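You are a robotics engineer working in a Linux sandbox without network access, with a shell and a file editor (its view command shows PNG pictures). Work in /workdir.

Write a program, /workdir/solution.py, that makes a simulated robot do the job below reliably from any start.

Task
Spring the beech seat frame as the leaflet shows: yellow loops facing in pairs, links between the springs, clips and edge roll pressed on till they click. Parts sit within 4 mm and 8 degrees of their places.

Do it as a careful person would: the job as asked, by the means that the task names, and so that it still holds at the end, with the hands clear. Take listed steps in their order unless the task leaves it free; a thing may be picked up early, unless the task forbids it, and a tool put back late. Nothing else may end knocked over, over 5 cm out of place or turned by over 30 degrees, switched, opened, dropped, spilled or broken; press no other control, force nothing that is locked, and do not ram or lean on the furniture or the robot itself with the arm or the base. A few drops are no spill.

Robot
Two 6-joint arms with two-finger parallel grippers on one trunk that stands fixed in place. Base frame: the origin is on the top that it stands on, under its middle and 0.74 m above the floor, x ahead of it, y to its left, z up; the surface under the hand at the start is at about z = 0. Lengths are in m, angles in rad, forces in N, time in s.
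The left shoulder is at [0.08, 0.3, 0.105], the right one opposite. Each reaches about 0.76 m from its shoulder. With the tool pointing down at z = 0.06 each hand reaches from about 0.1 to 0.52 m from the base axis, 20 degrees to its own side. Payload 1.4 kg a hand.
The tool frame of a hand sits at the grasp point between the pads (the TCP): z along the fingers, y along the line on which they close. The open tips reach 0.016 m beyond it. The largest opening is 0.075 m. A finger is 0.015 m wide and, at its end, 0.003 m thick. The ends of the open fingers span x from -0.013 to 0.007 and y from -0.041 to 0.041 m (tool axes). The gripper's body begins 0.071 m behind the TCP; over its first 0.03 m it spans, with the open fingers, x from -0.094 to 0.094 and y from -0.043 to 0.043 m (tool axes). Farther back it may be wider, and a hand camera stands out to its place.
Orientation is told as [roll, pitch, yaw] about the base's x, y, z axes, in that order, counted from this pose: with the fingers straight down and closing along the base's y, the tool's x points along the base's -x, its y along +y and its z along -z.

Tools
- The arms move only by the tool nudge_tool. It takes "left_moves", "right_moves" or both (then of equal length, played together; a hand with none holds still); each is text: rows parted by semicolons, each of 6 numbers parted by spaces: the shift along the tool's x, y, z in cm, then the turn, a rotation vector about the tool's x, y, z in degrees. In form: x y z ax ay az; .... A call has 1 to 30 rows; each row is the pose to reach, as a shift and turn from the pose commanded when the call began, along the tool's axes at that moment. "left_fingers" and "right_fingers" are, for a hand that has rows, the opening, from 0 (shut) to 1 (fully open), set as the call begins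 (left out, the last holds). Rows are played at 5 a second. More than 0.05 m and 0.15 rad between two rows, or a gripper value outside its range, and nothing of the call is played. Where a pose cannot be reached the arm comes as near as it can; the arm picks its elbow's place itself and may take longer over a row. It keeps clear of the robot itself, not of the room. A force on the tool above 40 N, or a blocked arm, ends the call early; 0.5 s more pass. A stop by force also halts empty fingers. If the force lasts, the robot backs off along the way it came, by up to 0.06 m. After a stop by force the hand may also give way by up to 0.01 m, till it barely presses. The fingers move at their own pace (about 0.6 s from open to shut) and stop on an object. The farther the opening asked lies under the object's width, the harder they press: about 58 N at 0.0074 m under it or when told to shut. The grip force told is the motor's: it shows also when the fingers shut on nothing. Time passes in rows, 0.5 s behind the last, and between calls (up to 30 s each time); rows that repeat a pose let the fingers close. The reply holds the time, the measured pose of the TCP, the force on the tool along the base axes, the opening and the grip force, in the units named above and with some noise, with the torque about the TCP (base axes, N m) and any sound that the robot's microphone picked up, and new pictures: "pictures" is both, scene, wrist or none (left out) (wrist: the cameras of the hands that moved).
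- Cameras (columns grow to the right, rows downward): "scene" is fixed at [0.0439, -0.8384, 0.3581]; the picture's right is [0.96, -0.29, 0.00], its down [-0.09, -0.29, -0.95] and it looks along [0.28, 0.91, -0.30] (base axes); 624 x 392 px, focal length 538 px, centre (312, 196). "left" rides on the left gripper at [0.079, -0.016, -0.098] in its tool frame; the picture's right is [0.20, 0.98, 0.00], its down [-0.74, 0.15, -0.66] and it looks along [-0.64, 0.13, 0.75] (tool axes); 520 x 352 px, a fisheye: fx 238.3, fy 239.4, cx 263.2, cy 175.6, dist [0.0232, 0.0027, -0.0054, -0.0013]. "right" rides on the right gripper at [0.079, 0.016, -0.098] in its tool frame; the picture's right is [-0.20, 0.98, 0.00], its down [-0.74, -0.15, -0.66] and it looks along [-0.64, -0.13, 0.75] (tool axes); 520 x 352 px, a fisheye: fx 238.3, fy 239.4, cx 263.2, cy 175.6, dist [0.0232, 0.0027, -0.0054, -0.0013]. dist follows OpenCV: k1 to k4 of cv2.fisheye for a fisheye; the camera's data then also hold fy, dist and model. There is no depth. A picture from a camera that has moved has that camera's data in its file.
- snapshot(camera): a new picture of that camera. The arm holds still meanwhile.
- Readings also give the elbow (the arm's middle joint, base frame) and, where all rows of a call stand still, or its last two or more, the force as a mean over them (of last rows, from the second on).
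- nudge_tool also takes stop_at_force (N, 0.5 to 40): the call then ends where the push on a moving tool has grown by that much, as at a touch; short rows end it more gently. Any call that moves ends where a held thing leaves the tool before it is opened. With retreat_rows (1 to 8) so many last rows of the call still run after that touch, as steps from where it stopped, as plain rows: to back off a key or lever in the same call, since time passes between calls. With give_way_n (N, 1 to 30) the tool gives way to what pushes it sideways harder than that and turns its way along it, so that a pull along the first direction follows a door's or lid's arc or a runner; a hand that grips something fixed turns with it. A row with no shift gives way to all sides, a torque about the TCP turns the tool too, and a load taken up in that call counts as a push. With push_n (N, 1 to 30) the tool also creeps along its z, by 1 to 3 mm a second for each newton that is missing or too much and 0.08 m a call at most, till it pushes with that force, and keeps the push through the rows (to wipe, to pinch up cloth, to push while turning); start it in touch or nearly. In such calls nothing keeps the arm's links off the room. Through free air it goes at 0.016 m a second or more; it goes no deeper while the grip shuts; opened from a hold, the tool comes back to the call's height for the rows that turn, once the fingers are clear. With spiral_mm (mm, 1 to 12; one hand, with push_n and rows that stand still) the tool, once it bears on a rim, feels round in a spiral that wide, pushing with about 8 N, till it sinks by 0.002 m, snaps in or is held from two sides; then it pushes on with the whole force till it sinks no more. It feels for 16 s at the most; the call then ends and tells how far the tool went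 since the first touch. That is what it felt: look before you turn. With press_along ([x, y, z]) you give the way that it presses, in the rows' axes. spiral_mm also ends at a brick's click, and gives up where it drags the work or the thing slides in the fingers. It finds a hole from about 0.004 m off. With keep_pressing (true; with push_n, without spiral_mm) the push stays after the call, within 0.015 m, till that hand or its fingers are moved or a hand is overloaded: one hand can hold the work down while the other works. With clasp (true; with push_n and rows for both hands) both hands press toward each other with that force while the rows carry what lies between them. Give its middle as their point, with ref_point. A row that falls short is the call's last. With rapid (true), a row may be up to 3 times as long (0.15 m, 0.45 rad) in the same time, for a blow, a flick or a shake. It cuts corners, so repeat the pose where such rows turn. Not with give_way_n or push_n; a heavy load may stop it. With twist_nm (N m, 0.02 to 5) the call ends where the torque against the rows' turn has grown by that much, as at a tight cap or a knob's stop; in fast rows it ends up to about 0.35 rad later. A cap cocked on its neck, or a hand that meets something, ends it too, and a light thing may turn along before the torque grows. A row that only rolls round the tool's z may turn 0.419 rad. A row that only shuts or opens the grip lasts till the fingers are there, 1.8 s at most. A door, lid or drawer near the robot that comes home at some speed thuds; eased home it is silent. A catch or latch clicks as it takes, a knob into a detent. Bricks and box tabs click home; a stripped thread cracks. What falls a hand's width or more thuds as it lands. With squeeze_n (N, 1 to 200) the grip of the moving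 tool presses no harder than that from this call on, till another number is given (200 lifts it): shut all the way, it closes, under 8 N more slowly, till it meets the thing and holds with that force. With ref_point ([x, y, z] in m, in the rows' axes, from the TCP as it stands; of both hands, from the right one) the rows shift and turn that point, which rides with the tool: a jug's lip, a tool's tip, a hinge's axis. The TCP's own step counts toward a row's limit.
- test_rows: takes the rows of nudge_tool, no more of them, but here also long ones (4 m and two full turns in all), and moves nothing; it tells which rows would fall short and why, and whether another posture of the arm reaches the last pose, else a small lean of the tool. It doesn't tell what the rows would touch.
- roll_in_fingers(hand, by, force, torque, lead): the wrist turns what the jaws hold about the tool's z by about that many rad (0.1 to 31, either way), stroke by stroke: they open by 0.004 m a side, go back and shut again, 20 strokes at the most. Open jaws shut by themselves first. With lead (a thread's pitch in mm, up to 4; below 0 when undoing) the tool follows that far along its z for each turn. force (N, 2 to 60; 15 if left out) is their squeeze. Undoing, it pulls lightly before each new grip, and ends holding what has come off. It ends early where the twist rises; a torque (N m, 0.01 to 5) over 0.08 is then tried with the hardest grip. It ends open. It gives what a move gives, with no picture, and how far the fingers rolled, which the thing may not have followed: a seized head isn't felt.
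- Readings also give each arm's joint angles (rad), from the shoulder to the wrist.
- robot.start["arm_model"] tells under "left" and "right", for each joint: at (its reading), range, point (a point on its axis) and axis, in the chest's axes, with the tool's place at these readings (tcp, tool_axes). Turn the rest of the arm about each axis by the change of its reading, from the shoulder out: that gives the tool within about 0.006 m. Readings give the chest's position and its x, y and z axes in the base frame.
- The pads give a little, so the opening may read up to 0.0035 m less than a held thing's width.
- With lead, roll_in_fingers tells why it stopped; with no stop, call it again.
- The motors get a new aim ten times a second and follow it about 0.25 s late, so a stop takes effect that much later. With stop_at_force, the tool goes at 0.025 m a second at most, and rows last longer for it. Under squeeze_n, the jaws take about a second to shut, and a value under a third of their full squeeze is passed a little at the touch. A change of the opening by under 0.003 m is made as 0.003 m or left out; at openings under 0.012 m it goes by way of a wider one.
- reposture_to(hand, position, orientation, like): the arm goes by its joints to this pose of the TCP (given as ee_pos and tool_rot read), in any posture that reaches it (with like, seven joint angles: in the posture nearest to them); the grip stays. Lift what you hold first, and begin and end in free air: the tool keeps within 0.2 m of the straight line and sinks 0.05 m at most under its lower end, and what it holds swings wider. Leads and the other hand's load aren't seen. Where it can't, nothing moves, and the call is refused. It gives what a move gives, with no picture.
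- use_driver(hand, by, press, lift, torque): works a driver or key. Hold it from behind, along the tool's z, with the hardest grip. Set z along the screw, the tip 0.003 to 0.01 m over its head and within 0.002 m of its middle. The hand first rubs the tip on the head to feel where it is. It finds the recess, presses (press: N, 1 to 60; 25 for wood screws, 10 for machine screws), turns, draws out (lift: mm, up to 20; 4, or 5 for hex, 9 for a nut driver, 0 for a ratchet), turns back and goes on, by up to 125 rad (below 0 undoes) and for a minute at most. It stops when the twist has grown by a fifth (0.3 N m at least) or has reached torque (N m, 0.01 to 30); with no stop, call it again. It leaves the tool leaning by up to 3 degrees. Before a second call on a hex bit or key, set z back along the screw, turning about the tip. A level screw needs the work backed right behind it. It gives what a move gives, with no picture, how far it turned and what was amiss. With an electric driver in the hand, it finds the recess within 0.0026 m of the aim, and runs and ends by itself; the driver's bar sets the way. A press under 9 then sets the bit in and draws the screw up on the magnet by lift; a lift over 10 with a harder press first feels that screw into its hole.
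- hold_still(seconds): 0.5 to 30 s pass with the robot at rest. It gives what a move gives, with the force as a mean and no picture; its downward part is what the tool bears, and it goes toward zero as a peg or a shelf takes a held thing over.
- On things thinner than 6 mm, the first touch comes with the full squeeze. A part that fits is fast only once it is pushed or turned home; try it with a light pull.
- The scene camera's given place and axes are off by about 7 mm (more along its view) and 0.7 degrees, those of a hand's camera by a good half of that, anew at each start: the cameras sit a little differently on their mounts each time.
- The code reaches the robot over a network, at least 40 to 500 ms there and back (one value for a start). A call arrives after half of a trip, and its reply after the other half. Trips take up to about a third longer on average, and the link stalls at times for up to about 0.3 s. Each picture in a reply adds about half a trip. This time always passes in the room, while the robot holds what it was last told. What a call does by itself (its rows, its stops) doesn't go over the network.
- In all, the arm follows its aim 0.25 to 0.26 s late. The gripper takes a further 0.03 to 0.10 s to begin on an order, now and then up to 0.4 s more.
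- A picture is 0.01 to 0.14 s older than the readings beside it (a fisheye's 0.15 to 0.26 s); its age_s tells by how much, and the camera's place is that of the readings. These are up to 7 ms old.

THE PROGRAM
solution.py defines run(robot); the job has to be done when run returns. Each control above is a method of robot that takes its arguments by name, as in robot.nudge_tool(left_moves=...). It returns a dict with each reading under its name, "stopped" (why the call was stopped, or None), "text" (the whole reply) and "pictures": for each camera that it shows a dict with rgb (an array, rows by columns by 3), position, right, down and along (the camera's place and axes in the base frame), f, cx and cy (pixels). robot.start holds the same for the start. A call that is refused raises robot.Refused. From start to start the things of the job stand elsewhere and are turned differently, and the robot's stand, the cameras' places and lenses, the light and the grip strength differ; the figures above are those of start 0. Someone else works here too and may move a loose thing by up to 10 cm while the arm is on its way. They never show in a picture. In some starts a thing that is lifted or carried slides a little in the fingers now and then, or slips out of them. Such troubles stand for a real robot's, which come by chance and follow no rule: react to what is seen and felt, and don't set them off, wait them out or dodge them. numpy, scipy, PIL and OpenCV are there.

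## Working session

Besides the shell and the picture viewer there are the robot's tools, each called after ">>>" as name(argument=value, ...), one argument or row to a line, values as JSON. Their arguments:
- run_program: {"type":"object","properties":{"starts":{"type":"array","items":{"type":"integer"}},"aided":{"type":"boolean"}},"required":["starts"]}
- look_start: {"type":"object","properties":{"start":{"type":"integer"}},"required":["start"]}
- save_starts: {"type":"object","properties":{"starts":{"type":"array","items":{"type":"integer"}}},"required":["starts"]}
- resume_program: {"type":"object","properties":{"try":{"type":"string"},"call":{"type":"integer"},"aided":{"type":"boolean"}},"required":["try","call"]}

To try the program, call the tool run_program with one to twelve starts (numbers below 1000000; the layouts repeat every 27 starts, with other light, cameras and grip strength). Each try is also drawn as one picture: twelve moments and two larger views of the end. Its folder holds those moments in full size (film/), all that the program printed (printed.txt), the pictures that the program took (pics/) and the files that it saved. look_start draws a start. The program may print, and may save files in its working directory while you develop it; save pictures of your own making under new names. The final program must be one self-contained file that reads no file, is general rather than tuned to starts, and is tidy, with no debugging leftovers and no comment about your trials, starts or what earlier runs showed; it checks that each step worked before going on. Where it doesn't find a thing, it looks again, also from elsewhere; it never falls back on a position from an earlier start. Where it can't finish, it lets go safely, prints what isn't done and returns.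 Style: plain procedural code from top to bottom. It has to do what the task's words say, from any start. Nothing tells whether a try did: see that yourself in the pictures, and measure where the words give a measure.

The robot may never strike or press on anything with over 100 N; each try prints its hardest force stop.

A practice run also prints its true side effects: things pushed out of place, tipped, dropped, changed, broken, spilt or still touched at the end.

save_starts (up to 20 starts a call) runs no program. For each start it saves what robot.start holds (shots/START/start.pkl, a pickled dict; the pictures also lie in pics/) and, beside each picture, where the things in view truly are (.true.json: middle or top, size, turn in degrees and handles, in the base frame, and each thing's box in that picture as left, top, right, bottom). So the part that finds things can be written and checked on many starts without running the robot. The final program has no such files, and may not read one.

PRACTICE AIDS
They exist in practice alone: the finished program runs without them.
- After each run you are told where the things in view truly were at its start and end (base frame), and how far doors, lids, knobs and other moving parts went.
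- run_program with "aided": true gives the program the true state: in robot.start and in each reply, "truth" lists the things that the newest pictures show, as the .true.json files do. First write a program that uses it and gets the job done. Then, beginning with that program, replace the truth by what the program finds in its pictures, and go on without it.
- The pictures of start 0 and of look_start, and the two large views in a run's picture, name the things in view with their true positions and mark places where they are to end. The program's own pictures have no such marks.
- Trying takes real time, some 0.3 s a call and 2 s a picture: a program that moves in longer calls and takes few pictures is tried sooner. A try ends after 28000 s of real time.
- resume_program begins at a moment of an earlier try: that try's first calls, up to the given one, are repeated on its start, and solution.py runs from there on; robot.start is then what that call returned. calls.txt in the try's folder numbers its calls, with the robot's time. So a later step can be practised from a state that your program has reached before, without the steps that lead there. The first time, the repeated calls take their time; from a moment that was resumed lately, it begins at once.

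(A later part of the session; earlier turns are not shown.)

```bash
cd /workdir && cat src/a_geom.py src/b_shapes.py src/g_world.py
```

```text
"""Springs a beech seat frame: zigzag springs, clips, links and the edge roll, in the leaflet's order.

The hand cameras survey the table, and the frame serves as a gauge for the arms' errors. Every part is looked at from close by
before it is taken, and together with its seat before it is let go. Clips and the roll are pressed till they are heard to click.
"""
from itertools import islice, product

import cv2
import numpy as np
from scipy.optimize import linear_sum_assignment
from scipy.spatial.transform import Rotation

# ---------------------------------------------------------------- poses

SIDES = ('left', 'right')
UP = np.array([0.0, 0.0, 1.0])


def shift(x=0.0, y=0.0, z=0.0):
    pose = np.eye(4)
    pose[:3, 3] = x, y, z
    return pose


def turn(axis, angle):
    """Rotation about axis 0, 1 or 2."""
    pose = np.eye(4)
    i, j = (axis + 1) % 3, (axis + 2) % 3
    pose[i, i] = pose[j, j] = np.cos(angle)
    pose[j, i] = np.sin(angle)
    pose[i, j] = -pose[j, i]
    return pose


def flat(x, y, yaw, z=0.0):
    return shift(x, y, z) @ turn(2, yaw)


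def inv(pose):
    out = np.eye(4)
    out[:3, :3] = pose[:3, :3].T
    out[:3, 3] = -pose[:3, :3].T @ pose[:3, 3]
    return out


def from_vector(v):
    """Pose from a shift and a rotation vector."""
    pose = shift(*v[:3])
    pose[:3, :3] = cv2.Rodrigues(np.array(v[3:], float))[0]
    return pose


def to_vector(pose):
    return np.r_[pose[:3, 3], Rotation.from_matrix(pose[:3, :3]).as_rotvec()]


def apply(pose, points):
    return points @ pose[:3, :3].T + pose[:3, 3]


def yaw_of(pose):
    return np.arctan2(pose[1, 0], pose[0, 0])


def wrap(angle, period=2 * np.pi):
    return (angle + period / 2) % period - period / 2


def length(v):
    return np.linalg.norm(v, axis=-1)


def unit(v):
    return v / np.maximum(length(v), 1e-12)[..., None]


# ---------------------------------------------------------------- arm kinematics

MIRROR = {'left': -1, 'right': 1}
BASE = {'left': np.array([0.06, 0.3, 0.105]), 'right': np.array([0.06, -0.3, 0.105])}
JOINT_LOW = np.array([-2.583, -1.536, 0.035, -1.536, 0.035, -2.059])
JOINT_HIGH = np.array([3.019, 2.059, 3.054, 1.536, 3.107, 2.059])
UPPER_ARM, FOREARM, ELBOW_BEND = 0.264, np.hypot(0.245, 0.06), np.arctan2(0.06, 0.245)
WRIST_TO_TCP = np.array([0.044, 0.0, 0.166])
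TOOL_DOWN = np.diag([-1.0, 1.0, -1.0, 1.0])


def chain(side, q):
    """Point and axis of each joint, and the pose of the TCP."""
    m = MIRROR[side]
    steps = ((BASE[side], 2, m, q[0]), ((0.02, 0, 0), 1, 1, q[1]), ((0, 0, UPPER_ARM), 1, 1, q[2]),
             ((-0.06, 0, 0.245), 1, 1, q[3]), ((0, 0, 0.074), 0, m, q[4] - np.pi / 2), ((0, 0, 0), 2, m, q[5]))
    pose, points, axes = np.eye(4), [], []
    for offset, axis, sign, angle in steps:
        pose = pose @ shift(*offset) @ turn(axis, sign * angle)
        points.append(pose[:3, 3])
        axes.append(sign * pose[:3, axis])
    return np.array(points), np.array(axes), pose @ shift(*WRIST_TO_TCP)


def forward(side, q):
    return chain(side, q)[2]


def jacobian(side, q):
    points, axes, tcp = chain(side, q)
    return np.c_[np.cross(axes, tcp[:3, 3] - points), axes].T


def inverse(side, tcp):
    """Joint angles for one TCP pose or a stack of them; the elbow comes out straight where the arm is too short."""
    m = MIRROR[side]
    x, y, z = np.moveaxis(tcp[..., :3, 3] - tcp[..., :3, :3] @ WRIST_TO_TCP - BASE[side], -1, 0)
    heading = np.arctan2(y, x)
    cos, sin = np.cos(heading)[..., None], np.sin(heading)[..., None]
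    radial, across = cos * tcp[..., 0, :3] + sin * tcp[..., 1, :3], cos * tcp[..., 1, :3] - sin * tcp[..., 0, :3]
    pitch = np.arctan2(radial[..., 2], tcp[..., 2, 2]) % (2 * np.pi)
    out, up = np.hypot(x, y) - 0.02 - 0.074 * np.sin(pitch), z - 0.074 * np.cos(pitch)
    bend = np.arccos(np.clip((out ** 2 + up ** 2 - UPPER_ARM ** 2 - FOREARM ** 2) / (2 * UPPER_ARM * FOREARM), -1, 1))
    shoulder = np.arctan2(out, up) - np.arctan2(FOREARM * np.sin(bend), UPPER_ARM + FOREARM * np.cos(bend))
    elbow = bend + ELBOW_BEND
    return np.stack([m * heading, shoulder, elbow, pitch - shoulder - elbow,
                     np.pi / 2 - m * np.arcsin(np.clip(across[..., 2], -1, 1)),
                     m * np.arctan2(across[..., 0], across[..., 1])], axis=-1)


# ---------------------------------------------------------------- shapes (m)

WIRE = 0.002
FRAME_TOP, POCKET_FLOOR, BOARD_TOP = 0.032, 0.0275, 0.020
POCKETS = (-0.093, -0.031, 0.031, 0.093)
SPRING_END, PEG_X, PEG_Y = 0.11025, 0.110, -0.146


def box(x0, x1, y0, y1, z0, z1):
    return np.array([(x, y, z) for x in (x0, x1) for y in (y0, y1) for z in (z0, z1)])


def ring(x, y, z, radius):
    angles = np.arange(20) * np.pi / 10
    return np.c_[x + radius * np.cos(angles), y + radius * np.sin(angles), np.full(20, z)]


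def rounded_box(x, y, z0, z1, radius):
    ball = np.concatenate([ring(0, 0, radius * np.sin(a), radius * np.cos(a))[::2] for a in np.linspace(-1.5, 1.5, 7)])
    core = box(radius - x, x - radius, radius - y, y - radius, z0 + radius, z1 - radius)
    return (core[:, None] + ball).reshape(-1, 3)


def border(x, y, z, count=24, middle=0.0):
    """Points round a rectangle of half sizes x and y."""
    corners = np.array([(-x, -y), (x, -y), (x, y), (-x, y), (-x, -y)]) + (0, middle)
    arc = np.r_[0, np.cumsum(length(np.diff(corners, axis=0)))]
    stops = (np.arange(count) + 0.5) * arc[-1] / count
    return np.c_[np.interp(stops, arc, corners[:, 0]), np.interp(stops, arc, corners[:, 1]), np.full(count, z)]


# A shape is made of convex 'pieces' or of a bent 'line', and may bear 'details' of other colours. Its 'marks' tell which colour
# shows where, and 'period' is the turn after which it looks the same. It is first noticed by the colour at its 'key' point,
# as a patch of at least 'area', whose middle lies about 'scatter' from that point.
# 'grips' lists the hand's level pose on it, the width held and a penalty; 'tips' is how low the fingers reach on it.
# 'entry' is how far it sinks into its seat from the first touch.

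def frame_shape():
    """Origin on the table in the middle of the opening, x along the pocket rails, the pegs at -y."""
    pieces = [box(s * 0.132, s * 0.160, -0.160, 0.140, 0, FRAME_TOP) for s in (-1, 1)]
    lands = np.r_[-0.16, np.add.outer(POCKETS, (-0.0235, 0.0235)).ravel(), 0.16].reshape(-1, 2)
    holes = []
    for s, outer in ((-1, 0.160), (1, 0.140)):
        pieces += [box(-0.16, 0.16, s * 0.09, s * outer, 0, POCKET_FLOOR),
                   box(-0.16, 0.16, s * 0.1138, s * outer, 0, FRAME_TOP)]
        pieces += [box(x0, x1, s * 0.09, s * 0.115, 0.02, FRAME_TOP) for x0, x1 in lands]
        holes += [(ring(x, s * (SPRING_END + y), z, 0.0032), 'hole')
                  for x in POCKETS for y, z in ((-0.01, POCKET_FLOOR), (0.01, FRAME_TOP))]
    pieces += [np.r_[ring(x, PEG_Y, FRAME_TOP, 0.004), ring(x, PEG_Y, 0.043, 0.004)] for x in (-PEG_X, PEG_X)]
    marks = dict(wood=np.r_[border(0.152, 0.142, FRAME_TOP, 32, -0.01), border(0.14, 0.098, 0.03, 32)],
                 table=np.r_[border(0.18, 0.17, 0.016, 32, -0.01), border(0.112, 0.07, 0.016)])
    return dict(name='frame', colour='wood', pieces=pieces, details=holes, marks=marks, period=2 * np.pi,
                key=('wood', (0, 0, FRAME_TOP)), area=0.006, scatter=0.07, tips=0.014,
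                grips=[(flat(x, y, np.pi / 2), 0.028, 10 * abs(y + 0.01)) for x in (-0.146, 0.146) for y in (-0.055, -0.01, 0.035)])


def board_shape():
    """The board that holds the clips: origin on the table under its middle, y along it."""
    marks = dict(wood=np.r_[border(0.05, 0.084, BOARD_TOP), border(0.002, 0.08, BOARD_TOP, 8)],
                 table=border(0.069, 0.104, 0.01))
    return dict(name='board', colour='wood', pieces=[box(-0.055, 0.055, -0.09, 0.09, 0, BOARD_TOP)], marks=marks,
                period=np.pi, key=('wood', (0, 0, BOARD_TOP)), area=0.003, scatter=0.03)


def spring_shape():
    """Origin under its middle, y along it, the yellow loop at +x."""
    pitch, radius, arm = 0.0245, 0.01225, 0.0076
    angles = np.linspace(-np.pi / 2, np.pi / 2, 14)
    line = [(-0.018, -SPRING_END)]
    for loop in range(-4, 5):
        side = 1 - 2 * (loop % 2)
        line += [(side * (arm + radius * np.cos(a)), loop * pitch + radius * np.sin(a)) for a in angles]
    line = np.array(line + [(-0.018, SPRING_END)])
    arc = np.r_[0, np.cumsum(length(np.diff(line, axis=0)))]
    x, y = (np.interp(np.linspace(0, arc[-1], 200), arc, column) for column in line.T)
    line = np.c_[x, y, np.interp(np.abs(y), (0.041, 0.049, 0.0735, 0.086), (0.0186, 0.0168, 0.0059, WIRE))]
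    marks = dict(wire=line[::3], yellow=line[96:104], table=line[::11] * (-1, 1, 1) * (0.4, 1, 1))
    grips = [(shift(out * (1 - 2 * (loop % 2)), loop * pitch), 0.0285, abs(loop) + 300 * out)
             for loop in (0, -1, 1) for out in (0, 0.004)]
    return dict(name='spring', colour='wire', line=line, marks=marks, period=2 * np.pi,
                key=('yellow', (0.016, 0, 0.0186)), area=0.00003, scatter=0.002,
                count=4, grips=grips, tips=0.010, entry=0.0045, clicks=False)


def clip_shape():
    """Origin in the middle of its body's underside, x along it."""
    pins = [np.r_[ring(x, 0, 0.001, 0.0027), ring(x, 0, -0.011, 0.0027), ring(x, 0, -0.014, 0.0012)] for x in (-0.01, 0.01)]
    return dict(name='clip', colour='white', pieces=[rounded_box(0.016, 0.008, 0, 0.012, 0.0018)] + pins, period=np.pi,
                count=8, grips=[(shift(), 0.016, 0), (turn(2, np.pi / 2), 0.032, 0.3)], tips=0.003, entry=0.014, clicks=True)


def link_shape():
    """Origin under its middle, x along it."""
    feet = [np.r_[ring(x, 0, 0.01, 0.008), ring(x, 0, 0.003, 0.008), ring(x, 0, 0, 0.006)] for x in (-0.0226, 0.0226)]
    marks = dict(red=border(0.028, 0.005, 0.017, 16), table=border(0.042, 0.02, 0.01))
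    return dict(name='link', colour='red', pieces=[rounded_box(0.032, 0.009, 0.0088, 0.019, 0.002)] + feet, marks=marks,
                period=np.pi, key=('red', (0, 0, 0.015)), area=0.0004, scatter=0.008,
                count=4, grips=[(shift(), 0.018, 0), (turn(2, np.pi / 2), 0.064, 0.8)], tips=0.0105, entry=0.0088, clicks=False)


def roll_shape():
    """Origin in the middle of its underside, x along it."""
    arc = np.linspace(0, np.pi, 13)
    profile = [(-0.0124, 0), (0.0124, 0), *zip(0.0124 * np.cos(arc), 0.016 + 0.009 * np.sin(arc))]
    marks = dict(blue=np.r_[border(0.148, 0.006, 0.015), [(-0.15, 0, 0.015), (0.15, 0, 0.015)] * 3],
                 table=np.r_[border(0.17, 0.027, 0.012), [(-0.168, 0, 0.012), (0.168, 0, 0.012)] * 3])
    grips = [(shift(x), 0.025, 80 * abs(x)) for x in (0, -0.035, 0.035, -0.07, 0.07)]
    return dict(name='edge roll', colour='blue', pieces=[np.array([(x, y, z) for x in (-0.155, 0.155) for y, z in profile])],
                marks=marks, period=np.pi, key=('blue', (0, 0, 0.015)), area=0.0015, scatter=0.04,
                count=1, grips=grips, tips=0.005, entry=0.012, clicks=True)


def tumbled(shape, quarters, sunk=0.0):
    """What shows of a clip or link that has rolled about its length and rests on a level top; 'lie' is its pose there."""
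    pieces = [apply(turn(0, quarters * np.pi / 2), corners) for corners in shape['pieces']]
    offset = np.array([0, -pieces[0][:, 1].mean(), -np.concatenate(pieces)[:, 2].min() - sunk])
    return dict(colour=shape['colour'], pieces=[np.maximum(corners + offset, (-1, -1, 0)) for corners in pieces],
                lie=shift(*offset) @ turn(0, quarters * np.pi / 2), middle=pieces[0][:, 2].mean() + offset[2], sunk=sunk)


FINGER = 1e-3 * np.array([(15.8, 6.3, 0.2, 2.8, -3.6, 0.1), (4.6, 6.3, 0.2, 4.7, -14.2, 0.1), (-9.5, 6.3, 0.8, 7.2, -26.8, 0.7),
                          (-53.2, 6.3, 3.6, 25.2, -58.7, 2.8), (-64.0, 6.3, 4.5, 25.5, -63.0, 4.5)])
GRIPPER_BODY = dict(pieces=[box(-0.07, 0.007, -0.075, 0.075, -0.095, -0.0635)])


def finger_shape(width, sections=FINGER):
    """Both fingers in the tool's axes, from their three-cornered sections."""
    slices = [[np.array([(x, side * (width / 2 + y), z) for x, y in ((front, inner), (front, outer), (back, heel))])
               for z, front, inner, outer, back, heel in sections] for side in (-1, 1)]
    return dict(colour='dark', pieces=[np.r_[a, b] for finger in slices for a, b in zip(finger, finger[1:])])


FRAME, BOARD, SPRING = frame_shape(), board_shape(), spring_shape()
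CLIP, LINK, ROLL = clip_shape(), link_shape(), roll_shape()

CLIP['lies'] = [tumbled(CLIP, quarters) for quarters in range(3)] + [tumbled(CLIP, 0, 0.014)]
LINK['lies'] = [tumbled(LINK, quarters) for quarters in range(3)]

SLOTS = [shift(x, y, BOARD_TOP) for x in (-0.028, 0.028) for y in (-0.069, -0.023, 0.023, 0.069)]

# The leaflet's steps: which kind of part goes to which poses on the frame.
STEPS = [(SPRING, [flat(x, 0, 0, POCKET_FLOOR) for x in POCKETS[::2]]),
         (SPRING, [flat(x, 0, np.pi, POCKET_FLOOR) for x in POCKETS[1::2]]),
         (CLIP, [flat(x, y, np.pi / 2, FRAME_TOP) for x in POCKETS for y in (-SPRING_END, SPRING_END)]),
         (LINK, [shift(x, 0, 0.039) for x in (-0.062, 0.062)]),
         (LINK, [shift(0, y, 0.039) for y in (-0.0245, 0.0245)]),
         (ROLL, [shift(0, PEG_Y, FRAME_TOP)])]


# ---------------------------------------------------------------- finding things

# A part has a shape and a pose on what it rests on: the table, the board, the frame, or the 'left' or 'right' hand.
PARTS = []
WORLD = dict(board=None, unknown=np.zeros(MAP_POINTS.shape[:2]))
NARROW, WIDE, WIDEST = (5, 3, 2, 2), (12, 9, 6, 4, 3, 2, 2), (24, 18, 12, 9, 6, 4, 3, 2, 2)
LYING = (0.005, 0.005, 0.002, 0.006, 0.006, 0.06)


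def base_pose(rest):
    return tool_now(rest) if rest in SIDES else frame_pose() if rest == 'frame' else WORLD['board'] if rest == 'board' else np.eye(4)


def where(part):
    return base_pose(part['rest']) @ part['pose']


def parts_of(shape):
    return [part for part in PARTS if part['shape'] is shape]


def loose(shape):
    return [part for part in parts_of(shape) if part['rest'] == 'table']


def unseated(shape):
    return [part for part in parts_of(shape) if 'seat' not in part]


def held_by(side):
    return next((part for part in PARTS if part['rest'] == side), None)


def add_part(shape, pose, rest, sure=False, fallen=False):
    grasps = grasps_of(shape)
    PARTS.append(dict(shape=shape, pose=pose, rest=rest, sure=sure, fallen=fallen, grasps=grasps, shunned=np.zeros((2, len(grasps)))))
    return PARTS[-1]


def forget(part):
    PARTS[:] = [other for other in PARTS if other is not part]


def things(*left_out):
    """Shapes and poses of the parts."""
    return [(part['shape'], where(part)) for part in PARTS if not any(part is other for other in left_out)]


def neighbours(part):
    """The parts of the same kind on the frame, whose outlines may run into this one's in a picture."""
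    return [(other['shape'], where(other)) for other in parts_of(part['shape']) if other is not part and other['rest'] == 'frame']
< truncated lines 327-379 >
..._of(other['pose']) - BELIEF['mean'][-1])) < 1.0]
        found = max([found] + others, key=worth)
    if found['share'] < 0.63 or found['seen'] < 40:
        log('no frame', round(found['share'], 2), found['seen'])  # dev
        return None
    if not learn(view, found):
        if found['seen'] < 120 or found['share'] < 0.7:
            return None
        doubt_frame(0.05, 0.2)
        if not learn(view, found):
            doubt_arm(view['side'])
            if not learn(view, found):
                return None
    return fit([aim(view)], FRAME, frame_pose(), [0.0007] * 3 + [0.003] * 3, things(), NARROW, about=view['camera'])['pose']


def in_front(view, pose):
    """The frame, if it may hide some of a thing at this pose."""
    return [(FRAME, frame_pose())] * int(apart(view['camera'], frame_pose()) < apart(pose, frame_pose()))


def sightings(view, shape):
    """Fits of all things of a shape that lie on the table beside the frame in this view, the best first."""
    finds = []
    for spot in spots(view, shape):
        pose, score = best_match(view, shape, spot)
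        if score > 0.45 and np.any(np.abs((inv(frame_pose()) @ pose)[:2, 3] + (0, 0.01)) > (0.16, 0.15)):
            found = fit([view], shape, pose, LYING, in_front(view, pose), NARROW)
            finds += [dict(found, merit=score * found['share'], view=view)] * int(found['share'] > 0.55)
    finds.sort(key=lambda found: -found['merit'])
    return [found for k, found in enumerate(finds) if all(apart(found['pose'], better['pose']) > 0.022 for better in finds[:k])]


def nearest_alike(shape, pose, former):
    return min(alike(shape, pose), key=lambda pose: abs(yaw_of(inv(former) @ pose)))


def note_parts(views, shape):
    """Match the loose parts of a shape in these views with the known ones, or add them; True once all are known.

    A part's place counts as sure once it has been seen from close by.
    """
    matched = []
    for found in sorted([found for view in views for found in sightings(view, shape)], key=lambda found: -found['merit']):
        pose, camera = level(found['pose']), found['view']['camera']
        near = [part for part in loose(shape) if apart(part['pose'], pose) < 0.045 and (id(part), id(camera)) not in matched]
        if not near and len(parts_of(shape)) < shape['count']:
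            log('  found', shape['name'], to_vector(pose)[[0, 1, 5]].round(3), round(found['merit'], 2))  # dev
            near = [add_part(shape, pose, 'table')]
        if near:
            part = min(near, key=lambda part: apart(part['pose'], pose))
            matched.append((id(part), id(camera)))
            if len(views) == 1 and not part['fallen'] and apart(camera, pose) < 1.6 * camera[2, 3] and found['share'] > 0.7:
                log('  sure', shape['name'], to_vector(pose)[[0, 1, 5]].round(3), round(apart(pose, part['pose']) * 1e3), round(found['merit'], 2), round(found['share'], 2))  # dev
                part.update(pose=nearest_alike(shape, pose, part['pose']), sure=True)
    return len(parts_of(shape)) == shape['count']


def place_board(views):
    """Note where these views show the board with the clips; False where they don't."""
    finds = [found for view in views for found in sightings(view, BOARD)]
    if finds:
        pose = level(max(finds, key=lambda found: found['merit'])['pose'])
        log('  found board', to_vector(pose)[[0, 1, 5]].round(3))  # dev
        for slot in SLOTS if WORLD['board'] is None else ():
            add_part(CLIP, slot, 'board')
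        WORLD['board'] = nearest_alike(BOARD, pose, pose if WORLD['board'] is None else WORLD['board'])
    return bool(finds)


def bulk(shape):
    """What is sure to show of a shape; a clip's pins may be sunk in holes."""
    return dict(CLIP, pieces=CLIP['pieces'][:1]) if shape is CLIP else shape


def track(view, shape, guess):
    """The pose of a thing on the table where this view shows it near a guess, else None."""
    spread = (0.0007, *LYING[1:]) if shape is ROLL else LYING
    found = max((fit([view], shape, guess, spread, (), reaches, level(guess)) for reaches in (WIDE[1:], WIDEST)), key=worth)
    log('track', shape['name'], round(float(found['share']), 2), int(found['seen']), round(apart(found['pose'], guess) * 1e3))  # dev
    return found['pose'] if found['share'] > (0.45 if found['seen'] > 220 else 0.6) and found['seen'] > 25 else None


def sight_base(rest, view):
    """The pose of the frame or of the board as a view shows it, or None."""
    if rest == 'frame':
        return sight_frame(view)
    bodies = [(apply(clip['pose'], CLIP['pieces'][0]), 'white') for clip in PARTS if clip['rest'] == 'board']
    pose = track(view, dict(BOARD, details=bodies), WORLD['board'])
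    WORLD['board'] = WORLD['board'] if pose is None else level(pose)
    return pose


def fallen_poses(views, shape):
    """For patches of a shape's colour that are no known part, each way it might lie there: its score and pose, the best first."""
    views = [dict(view, blind=1 - clear_pixels(view, [thing for thing in things() if thing[0] is shape])) for view in views]
    ground, finds = heights_without(*PARTS), []
    for view, lying, top in product(views, shape['lies'], (0, BOARD_TOP, FRAME_TOP)):
        for spot in patches(view, shape['colour'], top + lying['middle'], 0.0002) if top >= lying['sunk'] else ():
            if length(spot - view['camera'][:2, 3]) < 0.3 and np.abs(height_under(ground, ring(*spot, 0, 0.006)) - top).min() < 0.001:
                pose = max((flat(*spot, yaw, top) for yaw in np.arange(24) * np.pi / 12), key=lambda pose: overlap(view, lying, pose))
                fits = [fit([other], lying, pose, (*LYING[:5], 0.15), reaches=WIDE[2:]) for other in views]
                scores = [overlap(other, lying, found['pose']) + found['share'] for other, found in zip(views, fits)]
                finds.append((np.mean(scores) / 2, shift(z=top) @ level(fits[np.argmax(scores)]['pose']) @ lying['lie']))
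    return sorted(finds, key=lambda find: -find[0])


def note_fallen(view, shape):
    """Where this view hints at a part that has fallen, look at it from two sides and note how it lies; True once all are known."""
    for hinted, hint in fallen_poses([view], shape)[:1]:
        if hinted > 0.45:
            views = list(islice(look_around(level(hint) @ turn(2, RANDOM.uniform(-0.5, 0.5))), 2))
            for score, pose in fallen_poses(views, shape)[:1]:
                log('FALLEN', shape['name'], round(hinted, 2), round(score, 2), pose[:3, 3], pose[2, :3].round(), round(yaw_of(pose), 2))  # dev
                if score > 0.55:
                    add_part(shape, pose, 'table', True, True)
    return len(parts_of(shape)) >= shape['count']


def refit(part, view, base):
    """The pose of a part on the frame or on the board, which this view shows at the pose 'base'; None where it isn't seen."""
    shape, on_board = part['shape'], part['rest'] == 'board'
    spread = [0.0005] * 3 + [0.01] * 3 if on_board else [0.003, 0.003, 0.002] + [0.03] * 3
    found = fit([view], bulk(shape), base @ part['pose'], spread, neighbours(part), NARROW)
    if found['share'] < 0.45:
        log('NOT THERE', shape['name'], round(found['share'], 2), found['expected'])  # dev
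        if shape is CLIP:
            if 'seat' not in part and found['expected'] > 20:
                part.update(pose=where(part), rest='table', sure=False, fallen=True)
            return None
        found = fit([view], shape, base @ part['pose'], [0.006] * 3 + [0.15] * 3, neighbours(part), (20, 16, *WIDE))
        if found['share'] < 0.65 or found['seen'] < 30:
            return None
    log('relocate', round(found['share'], 2), found['seen'], (to_vector(inv(base @ part['pose']) @ found['pose']) * 1e3).round(1))  # dev
    if not on_board:
        part['pose'] = inv(base) @ found['pose']
    return found['pose']


def has_tumbled(view, shape, pose):
    """Whether what is taken for an upright link at this pose looks more like one on its side or its back."""
    fits = [(lying, fit([view], lying, level(pose) @ turn(2, yaw), LYING, reaches=WIDE[1:]))
            for lying in shape['lies'] for yaw in (0, np.pi)]
    scores = [found['share'] + overlap(view, lying, found['pose']) for lying, found in fits]
    log('tumbled? %.2f' % (max(scores[2:]) - max(scores[:2])))  # dev
    return max(scores[2:]) > max(scores[:2]) + 0.08


def relocate(part, view):
    """A resting part's pose as a close view shows it. Where it doesn't, None; a frame or board that has gone is then searched for."""
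    if part['rest'] == 'table':
        pose = track(view, bulk(part['shape']) if part['pose'][2, 2] > 0.7 else part['shape'], part['pose'])
        if pose is not None and part['shape'] is LINK and not part['fallen'] and has_tumbled(view, LINK, pose):
            part['fallen'], pose = True, None
        part.update(sure=pose is not None, pose=part['pose'] if pose is None else lying_like(pose, part['pose']))
        return pose
    base = sight_base(part['rest'], view)
    if base is None:
        find_base(part['rest'])
        return None
    return refit(part, view, base)


def shows_bare(view, shape, pose):
    """Whether a view shows nothing but the table where a shape is to be set down."""
    pixels = project(view, apply(pose, footprint(shape, 0.01) * (1, 1, 0)))[None]
    clear = sample(clear_pixels(view, fixtures() + things()), pixels)
    return np.sum(clear * (1 - sample(view['colours']['table'], pixels))) < 0.12 * (clear.sum() + 10)


def vantage(side, point, roll):
    """A tool pose from which the camera has a point well in view."""
    yaw = np.arctan2(*(point - BASE[side][:2])[::-1]) + roll
    polar = to_polar(side, flat(*point, yaw, CARRY) @ shift(-0.09) @ TOOL_DOWN)
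    return from_polar(side, np.r_[polar[0], np.clip(polar[1], 0.2, 0.4), polar[2:5], np.clip(polar[5], -1.8, 1.8)])


def look_around(pose):
    """Views of a place from two sides, then of the rest of the table, nearest places first."""
    grid = [flat(x, y, 0) for x in (0.25, 0.5) for y in np.linspace(-0.6, 0.6, 7)]
    for k, place in enumerate([pose, pose @ turn(2, np.pi / 2)] + sorted(grid, key=lambda place: apart(place, pose))):
        side = SIDES[int(place[1, 3] < 0)]
        heading = np.arctan2(*(place[:2, 3] - BASE[side][:2])[::-1])
        tool = vantage(side, place[:2, 3], wrap(yaw_of(place) + np.pi / 2 - heading, np.pi) if k < 2 else 0)
        if k == 0 or clearance(WORLD['unknown'], tool, np.r_[HAND, finger_points(0.075)]) > 0:
            take_turn(side)
            travel(side, tool, True, opening=None if held_by(side) else 0.075)
            yield look(side)


def search(shape, near, fallen=False):
    """Look for missing parts of a shape until all are found. Clips and links that have fallen may lie any way up."""
    log('SEARCH', shape['name'], near[:2, 3], fallen)  # dev
    for view in look_around(level(near)):
        if note_fallen(view, shape) if shape is CLIP or shape is LINK and fallen else note_parts([view], shape):
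            return


def find_base(rest):
    """Look for the frame or the board until a view shows it: that view and its pose there, or None."""
    log('FIND', rest)  # dev
    for view in look_around(frame_pose() if base_pose(rest) is None else base_pose(rest)):
        base = None if base_pose(rest) is None else sight_base(rest, view)
        if base is None and rest == 'board' and place_board([view]):
            base = sight_base(rest, view)
        if base is not None:
            return view, base
    return None


def make_sure(shape):
    """Look from close by at those loose parts of a shape whose places aren't sure; one that isn't there is searched for."""
    for _ in range(2 * shape['count']):
        part = next((part for part in loose(shape) if not part['sure']), None)
        if part is None:
            return
        for view in () if part['fallen'] else islice(look_around(part['pose']), 2):
            note_parts([view], shape)
            if part['sure']:
                break
        else:
            forget(part)
            search(shape, part['pose'], part['fallen'])


def take_stock():
    """Look again at all loose parts, as one of them has been moved."""
    for shape in (SPRING, LINK, ROLL):
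        for part in loose(shape):
            part['sure'] = False
        make_sure(shape)


def survey():
    """Views of the whole table from high up, taken by the two hands in turn."""
    tour = [(55, -90), (0, -90), (-45, -90), (-40, 0), (30, 0)]
    views = []
    for k in range(len(tour)):
        for side, first in zip(SIDES, (0, 2)):
            heading, roll = -MIRROR[side] * np.radians(tour[(first + k) % len(tour)])
            radius, height, lean = (0.25, 0.43, 0.38) if roll else (0.17, 0.37, 0)
            wrist = flat(*BASE[side][:2], heading) @ shift(radius, 0, height) @ turn(1, -0.38) @ turn(2, roll) @ turn(1, lean)
            travel(side, wrist @ TOOL_DOWN @ shift(*WRIST_TO_TCP), opening=0.075)
            views.append(look(side))
    return views


def calibrate(views):
    """Find the frame and learn both arms' errors from it; the views gain some close ones. False where there is no frame."""
    finds, more = [found for view in views for found in hunt_frame(view)], look_around(shift(0.35))
    while not any(found['share'] > 0.7 and found['seen'] > 150 for found in finds):
        view = next(more, None)
        if view is None:
            return False
        views.append(view)
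        finds = hunt_frame(view)
    pose = max(finds, key=worth)['pose']
    BELIEF['mean'][-3:] = *pose[:2, 3], yaw_of(pose)
    for view in views:
        sight_frame(view)
    for side in SIDES:
        take_turn(side)
        for roll in (-1.3, 0, 1.3):
            travel(side, vantage(side, frame_pose()[:2, 3], roll))
            views.append(look(side))
            sight_frame(views[-1])
    return True


def map_obstacles(views):
    """Take whatever the views show to be neither bare table nor a known thing for an obstacle, the higher the wider it is.

    A margin round the robot's columns counts as one, too.
    """
    bare = np.max([overhead(view, 'table', 0) for view in views], axis=0) > 0
    known = cv2.dilate(heights_without(), np.ones((15, 15), np.uint8)) > 0
    depth = CELL * (cv2.distanceTransform((~(bare | known)).astype(np.uint8), cv2.DIST_L2, 3) - 2)
    columns = np.any([length(MAP_POINTS - BASE[side][:2]) < 0.075 for side in SIDES], axis=0)
    WORLD['unknown'] = np.clip(1.7 * depth, 0.17 * columns, 0.6)


def get_bearings():
    """Note the frame, the parts and what else rises from the table; False where the frame or the board isn't to be found."""
    views = survey()
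    map_obstacles(views)
    if not calibrate(views):
        return False
    views = [aim(view) for view in views]
    for shape in (SPRING, LINK, ROLL):
        note_parts(views, shape)
    place_board(views)
    map_obstacles(views)
    return WORLD['board'] is not None or find_base('board') is not None
```

```bash
cd /workdir && cat tmp/z6.py; python3 tmp/z6.py 050_start199:254,257,260,264,382 0.232 -0.002
```

```text
exec(open('/workdir/dev/env.py').read())
# z6.py run:calls x y : zoomed raw crops round a place, with the known links drawn
log=lambda *a:None
ims=[]
run,cs=sys.argv[1].split(':'); x,y=map(float,sys.argv[2:4])
for c in cs.split(','):
    v=at(run,int(c)); u,w=project(v,np.array([x,y,0.01])).astype(int); u=int(np.clip(u,70,450)); w=int(np.clip(w,55,297))
    crop=(u-70,w-55,u+70,w+55)
    ims.append(label(draw(v,[(p['shape'],where(p)) for p in PARTS if p['shape'] is LINK],crop=crop,s=3),'%d%s'%(v['call'],v['side'][0])))
mont(ims,'tmp/m.png',3,1)
```

View /workdir/tmp/m.png

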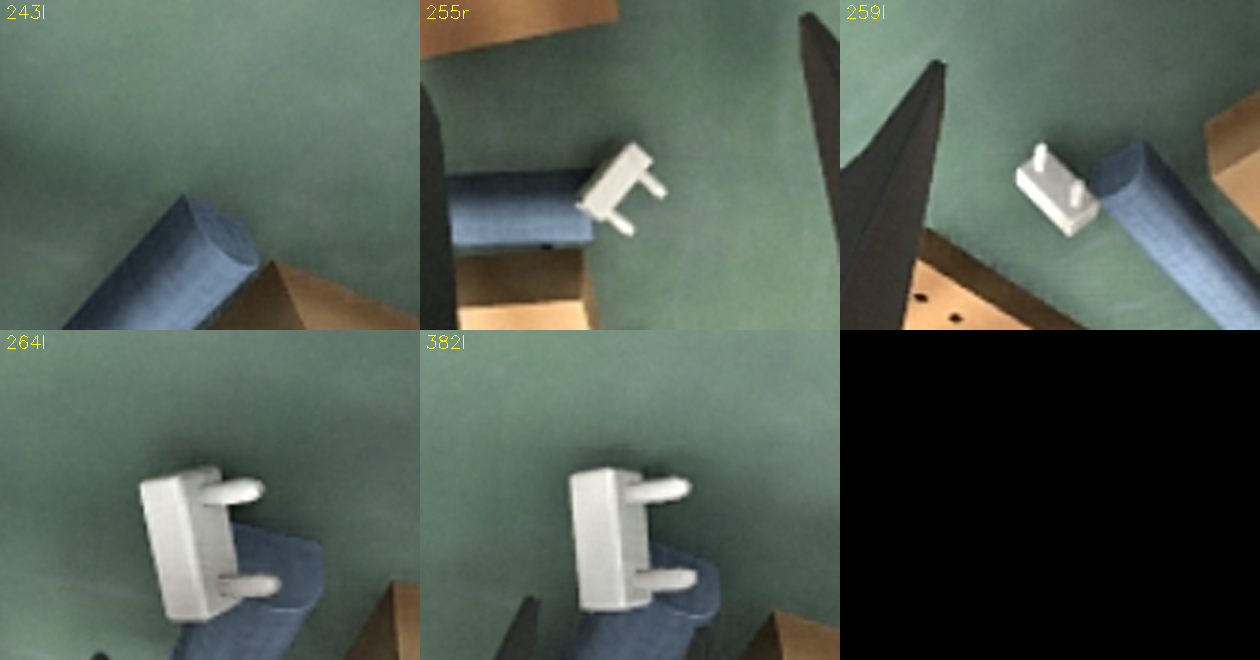

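```bash
cd /workdir; for d in runs/*/; do if [ -f $d/log.txt ]; then n=$(grep -c "LOST" $d/log.txt); m=$(grep -c "held thing left" $d/calls.txt 2>/dev/null); if [ "$n" != "0" ] || [ "$m" != "0" ]; then echo "$d $n $m $(grep LOST $d/log.txt | head -3 | cut -c1-60 | tr '\n' ';')"; fi; fi; done; ls runs | wc -l; du -sh runs; ls dev tmp | tr '\n' ' '
```

```text
runs/025_start30/ 1 0 [93] LOST spring [0.2144 0.4999 0.0386] 0.0031;
runs/025_start40/ 1 0 [444] LOST edge roll [ 0.3565 -0.0811  0.0983] 0.0;
runs/029_start65/ 1 0 [154] LOST clip [0.4325 0.0507 0.0768] 0.0;
runs/031_start0/ 3 0 [77] LOST spring [0.4301 0.5019 0.0508] 0.0;[145] LOST clip [ 0.248  -0.2375  0.0579] 0.0;[208] LOST clip [ 0.257  -0.3332  0.0912] 0.0;
runs/031_start1/ 2 0 [66] LOST spring [0.309  0.5778 0.0656] 0.0;[161] LOST clip [ 0.3083 -0.192   0.0909] 0.0;
runs/031_start12/ 4 0 [69] LOST spring [0.3093 0.5624 0.0538] 0.0;[157] LOST clip [ 0.1744 -0.2365  0.0899] 0.0;[230] LOST clip [ 0.1992 -0.1865  0.0646] 0.0;
runs/031_start26/ 4 0 [63] LOST spring [0.3762 0.4361 0.0583] 0.0;[165] LOST clip [ 0.1728 -0.2699  0.0806] 0.0;[255] LOST clip [ 0.2042 -0.3613  0.0872] 0.0;
runs/031_start3/ 4 0 [69] LOST spring [0.3947 0.3373 0.0509] 0.0;[178] LOST clip [ 0.1976 -0.2691  0.0648] 0.0;[314] LOST clip [ 0.1464 -0.3995  0.0883] 0.0;
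runs/031_start4/ 4 0 [64] LOST spring [0.347  0.4205 0.0558] 0.0;[159] LOST clip [ 0.2049 -0.2905  0.0715] 0.0;[283] LOST clip [ 0.2372 -0.2173  0.1055] 0.0;
runs/031_start8/ 4 0 [67] LOST spring [0.3542 0.3878 0.0603] 0.0;[159] LOST clip [ 0.2418 -0.3457  0.0729] 0.0;[279] LOST clip [ 0.2175 -0.2757  0.0641] 0.0;
runs/031_start9/ 3 0 [70] LOST spring [0.2682 0.1751 0.072 ] 0.0;[145] LOST clip [ 0.3289 -0.5064  0.0881] 0.0;[348] LOST clip [ 0.3091 -0.5451  0.0933] 0.0;
runs/032_start0/ 4 0 [127] LOST clip [ 0.3152 -0.2393  0.0683] 0.0;[163] LOST link [ 0.424  -0.1614  0.0535] 0.0;[182] LOST link [ 0.5598 -0.2018  0.0561] 0.0;
runs/032_start1/ 4 0 [161] LOST clip [ 0.2165 -0.0627  0.0775] 0.0;[209] LOST link [ 0.4553 -0.2095  0.0468] 0.0;[229] LOST link [ 0.4944 -0.0867  0.0649] 0.0;
runs/032_start12/ 4 0 [152] LOST clip [ 0.215  -0.1529  0.0746] 0.0;[201] LOST link [ 0.377  -0.1385  0.0544] 0.0;[220] LOST link [ 0.3811 -0.2412  0.0561] 0.0;
runs/032_start26/ 4 0 [162] LOST clip [ 0.2533 -0.3382  0.0825] 0.0;[216] LOST link [ 0.377  -0.3721  0.0552] 0.0;[235] LOST link [ 0.45   -0.2477  0.0561] 0.0;
runs/032_start3/ 4 0 [178] LOST clip [ 0.1997 -0.4224  0.0666] 0.0;[227] LOST link [ 0.365  -0.3048  0.06  ] 0.0;[246] LOST link [ 0.4827 -0.2919  0.0522] 0.0;
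runs/032_start4/ 4 0 [154] LOST clip [ 0.2634 -0.2653  0.0765] 0.0;[197] LOST link [ 0.4151 -0.2402  0.0487] 0.0;[225] LOST link [ 0.618  -0.2067  0.0453] 0.0;
runs/032_start8/ 4 0 [178] LOST clip [ 0.2751 -0.3022  0.0656] 0.0;[224] LOST link [ 0.4038 -0.2798  0.0501] 0.0;[243] LOST link [ 0.3835 -0.4227  0.0514] 0.0;
runs/032_start9/ 4 0 [135] LOST clip [ 0.2762 -0.4793  0.0677] 0.0;[174] LOST link [ 0.4009 -0.6383  0.0565] 0.0;[211] LOST link [ 0.4081 -0.4894  0.0595] 0.0;
runs/050_start199/ 1 0 [247] LOST clip [ 0.228  -0.0285  0.1031] 0.0;
261
9.4G	runs
dev: baretest.py cam.py dropexp.py droptest.py droptest2.py env.py exp1.py exp_wrist.py fake.py ik.py kin.py layouts.pkl lib0.py move_mc.py onlyroll.py plan_mc.py pulltest.py rec.py restore.py runs.py worlds.pkl worlds.py  tmp: 012_start0.cal 012_start11.cal 012_start2.cal 012_start4.cal S.pkl __pycache__ a.py a.txt acc.py acc2.py acc3.py b1.py ba.py ba2.py c_before.py col.py collect.py dl.sh dry.py e1.py e12a.py e12b.py e2.py e3.py e4.py e5.py e7.py e7b.py e7c.py ed.py exp_dither.py f1.py f2.py f3.py f4.py f5.py f6.py f7.py f8.py fakeA.txt fakeB.txt fakeall.sh final.py framefits.pkl frameviews.pkl g0.py g1.py gridv.py hd.py hues.pkl j1.py j2.py j3.py k1.py k1a.pkl k1b.pkl k2.py k3.py lay.py lay2.py lg.sh m.png m1.py m190.png m2.png m2.py m3.py m55.png mc mc.py mont.py mot0.py move_0.pkl move_14.pkl o.txt o1.txt o2.txt p1.py p2.py p3.py p4.py p5.py pp.py q1.py q2.py q3.py q4.py q5.npy q5.py q6.py r028.pkl r029.pkl r1.py r2.py r2b.py r3.py r4.py s1.py s2.py s3.py sc.py sh.py sp.py src_v1 src_v10 src_v11 src_v12 src_v13 src_v2 src_v3 src_v4 src_v5 src_v6 src_v7 src_v8 src_v9 t1.py t2.py t3.py t4.py t5.py v.py w1.py w2.py w3.py w4.py w5.py w6.py w7.py w8.py x1.py x2.py x3.pkl x3.py x4.py x5.py x6.py x7.py x8.py x9.py y1.py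 z1.pkl z1.py z2.py z3.py z4.py z5.py z6.py z7.py z8.py 
```

```bash
cd /workdir && cat src/e_plan.py src/f_move.py
```

```text
# ---------------------------------------------------------------- choosing arm and grasp

HOVER, TIGHT, NEVER = 0.035, 0.008, 100.0
HAND = np.r_[border(0.096, 0.045, -0.068), border(0.104, 0.045, -0.1), border(0.04, 0.077, -0.06) - (0.032, 0, 0)]
TRUNK = [ring(0, 0, 0.6, 0.06)] + [piece + BASE[side] * (1, 1, 0) for side in SIDES for piece in
                                   (box(-0.04, 0.04, -0.102, 0.102, 0, 0.055), ring(0, 0, 0.17, 0.056), ring(0, 0, 0.6, 0.045))]


def opening_for(width, spare=0.014):
    return min(width + spare, 0.075)


def finger_points(width):
    """Points on the outer edges of both fingers."""
    levels = np.array([0.0158, 0.012, 0.006, 0, -0.01, -0.018, -0.025, -0.033, -0.04, -0.05])
    front, _, outer, back, heel = (np.interp(-levels, -FINGER[:, 0], column) for column in FINGER.T[1:])
    return np.concatenate([np.c_[x, side * (width / 2 + y), levels] for side in (-1, 1) for x, y in ((front, outer), (back, heel))])


def grasps_of(shape):
    """The ways to hold a part: the tool's pose on it, the width held, and a penalty."""
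    grasps, own = [], relief([(shape, shift(0.4))])
    for place, width, penalty in shape['grips']:
        for half in (0, np.pi):
            for lean in np.radians(np.arange(-40, 46, 5)):
                tool = place @ turn(2, half) @ turn(1, -lean) @ TOOL_DOWN @ shift(0.001, 0, -0.009)
                tool[2, 3] += shape['tips'] - apply(tool, finger_points(width))[:, 2].min()
                if (clearance(own, shift(0.4) @ tool, HAND) > -0.005
                        and clearance(own, shift(0.4) @ tool, finger_points(opening_for(width) + 0.004)) > 0):
                    grasps.append(dict(tool=tool, width=width, penalty=penalty + (lean / 0.6) ** 2))
    return grasps


def to_cells(points):
    return (points[..., :2] - MAP_CORNER) / CELL


def solids(shape):
    return shape['pieces'] if 'pieces' in shape else [shape['line'][k:k + 5] + WIRE * UP for k in range(0, 196, 4)]


def footprint(shape, spare):
    """Points that cover the underside of a shape and a little more."""
    corners = np.concatenate(solids(shape))
    size, lowest = np.abs(corners[:, :2]).max(0) + spare, corners[:, 2].min()
    return np.concatenate([border(*size * scale, lowest, 60) for scale in (1, 0.6, 0.2)])


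def relief(placed):
    """Height map of these shapes at their poses and of the robot's trunk."""
    heights = np.zeros(MAP_POINTS.shape[:2], np.float32)
    pieces = [apply(pose, corners) for shape, pose in placed for corners in solids(shape)]
    for corners in sorted(pieces + TRUNK, key=lambda corners: corners[:, 2].max()):
        cv2.fillConvexPoly(heights, cv2.convexHull(np.round(to_cells(corners)).astype(np.int32)), corners[:, 2].max())
    return cv2.dilate(heights, np.ones((3, 3), np.uint8))


def height_under(heights, points):
    cells = np.clip(np.round(to_cells(points)).astype(int), 0, np.array(heights.shape[::-1]) - 1)
    return heights[cells[..., 1], cells[..., 0]]


def clearance(heights, poses, points):
    """For each pose, the least height of its points over a map."""
    points = points @ poses[..., :3, :3].swapaxes(-1, -2) + poses[..., None, :3, 3]
    return (points[..., 2] - height_under(heights, points)).min(-1)


def effort(poses, grasps, heights):
    """How awkward each grasp is at each of a part's poses, as an array by arm, pose and grasp."""
    costs = np.zeros((2, len(poses), len(grasps)))
    for k, grasp in enumerate(grasps):
        tools = np.array(poses) @ grasp['tool']
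        hand = np.r_[HAND, finger_points(opening_for(grasp['width']))]
        body, fingers = clearance(heights, tools, HAND), clearance(heights, tools, finger_points(opening_for(grasp['width'], TIGHT)))
        costs[:, :, k] = (grasp['penalty'] + NEVER * (np.minimum(body, fingers) < 0.001) + ramp(body, 0.012, 0)
                          + 4 * (clearance(heights, tools, hand) < 0.001)
                          + 3 * ramp(clearance(WORLD['unknown'], tools, hand), 0, -0.03))
        for arm, side in enumerate(SIDES):
            spare = np.minimum(margin(side, tools), margin(side, shift(z=HOVER) @ tools) + 0.03)
            costs[arm, :, k] += NEVER * (spare < 0.07) + ramp(spare, 0.3, 0.07)
    return costs


def cramped(pose):
    """How near a place is to the robot's mast and columns, from 0 to 1."""
    return ramp(length(pose[:2, 3] - [(0, 0), BASE['left'][:2], BASE['right'][:2]]).min(), 0.23, 0.15)


def alike(shape, pose):
    """The poses in which a part looks the same."""
    return [pose @ turn(2, yaw) for yaw in np.arange(0, 6, shape['period'])]


def free_places(shape, heights):
    """Poses on the bare table where a part could be set down."""
    poses = np.array([flat(*place) for place in RANDOM.uniform((0.1, -0.7, -np.pi), (0.55, 0.7, np.pi), (4000, 3))])
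    return poses[clearance(np.maximum(heights, WORLD['unknown']), poses, footprint(shape, 0.02) * (1, 1, 0)) >= 0][:400]


# ---------------------------------------------------------------- moving

SESSION = dict(clicks=0)
SHAKE = np.array([5, 13, -10, 8, 8, 7]) * 1e-3  # how far friction holds each joint behind its aim
FADE = (2, 1.7, 1.4, 1.2, 1, 0.8, 0.6, 0)
STIFFNESS = np.array([80, 80, 80, 10, 10, 10])
CARRY = 0.125


def read_pose(reply, side):
    pose = shift(*reply[side + '_ee_pos'])
    pose[:3, :3] = Rotation.from_euler('xyz', reply[side + '_tool_rot']).as_matrix()
    return pose @ TOOL_DOWN


def listen(reply):
    """Keep count of the parts that have been heard to snap in and not to pop out again."""
    sounds = str(reply.get('heard', ''))
    SESSION['clicks'] += sounds.count('snap') - sounds.count('pop')
    return reply


def note(reply):
    SESSION['reply'] = listen(reply)
    for side, arm in ARMS.items():
        arm.update(q=inverse(side, read_pose(reply, side)), width=reply[side + '_grip_width'])
    return reply


def tool_now(side):
    return true_tool(side, ARMS[side]['q'])


def anchor(side):
    """Order the present posture outright, so that the arm's aim is known again."""
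    pose = forward(side, ARMS[side]['q']) @ TOOL_DOWN
    try:
        reply = SESSION['robot'].reposture_to(hand=side, position=list(pose[:3, 3]), like=SESSION['reply'][side + '_joint angles'],
                                              orientation=list(Rotation.from_matrix(pose[:3, :3]).as_euler('xyz')))
    except SESSION['robot'].Refused:
        return
    ARMS[side].update(command=ARMS[side]['q'], adrift=False)
    note(reply)


def rows_needed(poses, step):
    steps = np.array([to_vector(inv(a) @ b) for a, b in zip(poses, poses[1:])])
    return max(1, int(np.ceil(len(steps) * max(length(steps[:, :3]).max(), length(steps[:, 3:]).max() / 3) / step)))


def play(side, commands, opening=None, **options):
    """Send joint aims as rows; False where the robot cut the move short."""
    arm, rows = ARMS[side], []
    for before, after in zip([arm['command'], *commands], commands):
        count = rows_needed([forward(side, q) for q in np.linspace(before, after, 3)], 0.047)
        rows += list(np.linspace(before, after, count + 1)[1:])
    if opening is not None:
        options[side + '_fingers'] = opening / 0.075
    for part in np.array_split(rows, (len(rows) + 29) // 30):
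        start = inv(forward(side, arm['command']))
        moves = [to_vector(start @ forward(side, q)) * np.repeat([100, 180 / np.pi], 3) for q in part]
        options[side + '_moves'] = '; '.join(' '.join(f'{number:.4f}' for number in move) for move in moves)
        try:
            reply = note(SESSION['robot'].nudge_tool(**options))
        except SESSION['robot'].Refused:
            return False
        arm['command'] = part[-1]
        if reply['stopped'] or 'out of reach' in reply['text']:
            arm.update(command=arm['q'], adrift=True)
            return False
    return True


def follow(side, path, shaken, fade=FADE, **options):
    """Run through postures. The aims of the last ones swing to and fro, and then ever less, which frees the joints from friction."""
    sizes = np.r_[np.zeros(len(path) - shaken), np.full(shaken, 2), fade]
    swings = np.outer(sizes * (-1.0) ** np.arange(len(sizes), 0, -1), SHAKE)
    aims = np.array([*path, *[path[-1]] * len(fade)]) - ARMS[side]['sag'] + swings
    return play(side, np.clip(aims, JOINT_LOW, JOINT_HIGH), **options)


def straight(side, start, goal, step):
    """Postures along a straight line."""
    change, count = to_vector(inv(start) @ goal), rows_needed([start, goal], step)
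    return list(joints_for(side, np.array([start @ from_vector(change * (k + 1) / count) for k in range(count)])))


def slide(side, *goals, step=0.004, **options):
    """Move the tool exactly along straight lines."""
    path = [q for start, goal in zip([tool_now(side), *goals], goals) for q in straight(side, start, goal, step)]
    return follow(side, path, len(path), **options)


def lift(side, height=HOVER):
    return slide(side, shift(z=height) @ tool_now(side), step=0.007, fade=(0,))


def learn_sag(side, goal):
    """Take part of the miss at a pose in free air for the arm's sag."""
    ARMS[side]['sag'] = np.clip(ARMS[side]['sag'] + 0.35 * (ARMS[side]['q'] - joints_for(side, goal)), -0.008, 0.008)


def to_polar(side, pose):
    """Heading, radius and height about the arm's base, then the tool's roll, pitch and yaw from that heading."""
    x, y = pose[:2, 3] - BASE[side][:2]
    roll, pitch, yaw = Rotation.from_matrix((pose @ TOOL_DOWN)[:3, :3]).as_euler('xyz')
    return np.array([np.arctan2(y, x), np.hypot(x, y), pose[2, 3], roll, pitch, wrap(yaw - np.arctan2(y, x))])


def from_polar(side, polar):
    heading, radius, height, roll, pitch, yaw = polar
    return flat(*BASE[side][:2], heading) @ flat(radius, 0, yaw, height) @ turn(1, pitch) @ turn(0, roll) @ TOOL_DOWN


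def posture_near(side, polar, bend):
    """Joint readings for a polar pose, drawn in as far as it takes to keep the elbow bent."""
    for less in np.arange(0, 0.3, 0.005):
        q = joints_for(side, from_polar(side, polar - less * np.eye(6)[1]))
        if q[2] > ELBOW_BEND + bend:
            break
    low, high = joint_range(side)
    return np.clip(q, low + 0.03, high - 0.03)


def swing(side, ends, height, radii):
    """Postures between two polar poses, leg by leg: rise, draw in, swing round, reach out and come down."""
    high = [np.r_[end[:2], max(end[2], height), end[3:]] for end in ends]
    drawn = [np.r_[end[0], np.clip(end[1], *radii), end[2:]] for end in high] * int(length((ends[0] - ends[1])[[0, 5]]) > 0.15)
    corners = [(polar, 0.22) for polar in (ends[0], high[0], high[1], ends[1])]
    corners[2:2] = [(polar, 0.6) for polar in drawn]
    legs = []
    for before, after in zip(corners, corners[1:]):
        count = rows_needed([from_polar(side, polar) for polar in np.linspace(before[0], after[0], 5)], 0.04 if legs else 0.025)
        steps = [np.linspace(*pair, count + 1)[1:] for pair in zip(before, after)]
        legs.append([posture_near(side, polar, bend) for polar, bend in zip(*steps)])
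    return legs


def clearest_swing(side, goal):
    """The plainest way to a pose on which the hand and its load keep clear of everything."""
    held = held_by(side)
    heights = np.maximum(heights_without(held), WORLD['unknown'])
    points = np.r_[HAND, finger_points(0.05), apply(held['pose'], footprint(held['shape'], 0.012)) if held else HAND]
    ends, ways = [to_polar(side, tool_now(side)), to_polar(side, goal)], []
    for height in (CARRY, CARRY + 0.06, CARRY + 0.13):
        for radii in ((0.22, 0.33), (0.4, 0.46), (0.18, 0.2)):
            legs = swing(side, ends, height, radii)
            room = clearance(heights, np.array([true_tool(side, q) for leg in legs[1:-1] for q in leg]), points)
            ways.append((np.sum(ramp(room, 0.025, -0.03) - 3 * np.minimum(room, 0)) + 0.2 * len(ways), legs))
            if room.min() > 0.025:
                log('swing', len(ways)) if len(ways) > 1 else None  # dev
                return legs
    log('swing tight', np.round([way[0] for way in ways], 1))  # dev
    return min(ways, key=lambda way: way[0])[1]


def travel(side, goal, exact=False, **options):
    """Go to a pose over the top of everything; False where the robot cut the move short."""
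    legs = clearest_swing(side, goal)
    if ARMS[side]['adrift']:
        if not follow(side, legs.pop(0), 0, (0,)):
            return False
        anchor(side)
    return follow(side, [q for leg in legs for q in leg], 0, FADE if exact else (0,), **options)


def set_fingers(side, opening):
    """Move the fingers while the arm's aim stays as it is."""
    command = ARMS[side]['command']
    if not play(side, [command] * 5, opening) and not SESSION['reply']['stopped']:
        ARMS[side]['command'] = command


def park(side):
    if to_polar(side, tool_now(side))[0] * MIRROR[side] > -0.8:
        travel(side, from_polar(side, (-MIRROR[side], 0.22, 0.16, 0, 0, 0)))


def take_turn(side):
    """Get the other arm out of this one's way."""
    park(SIDES[1 - SIDES.index(side)])


def pushing(side, q, point):
    """How far the joints' aims must lead for the hand to push down on a point with one newton."""
    wrench = np.r_[-UP, np.cross(point - true_tool(side, q)[:3, 3], -UP)]
    return jacobian(side, q).T @ wrench / STIFFNESS


def look(side):
    picture, arm = listen(SESSION['robot'].snapshot(camera=side))['pictures'][side], ARMS[side]
    arm['q'] = inverse(side, camera_pose(picture) @ inv(arm['nominal']))
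    view = aim(dict(make_view(picture, None), side=side, q=arm['q']))
    view['blind'] = blind_spot(view, view['tool'], arm['width'])
    return view
```

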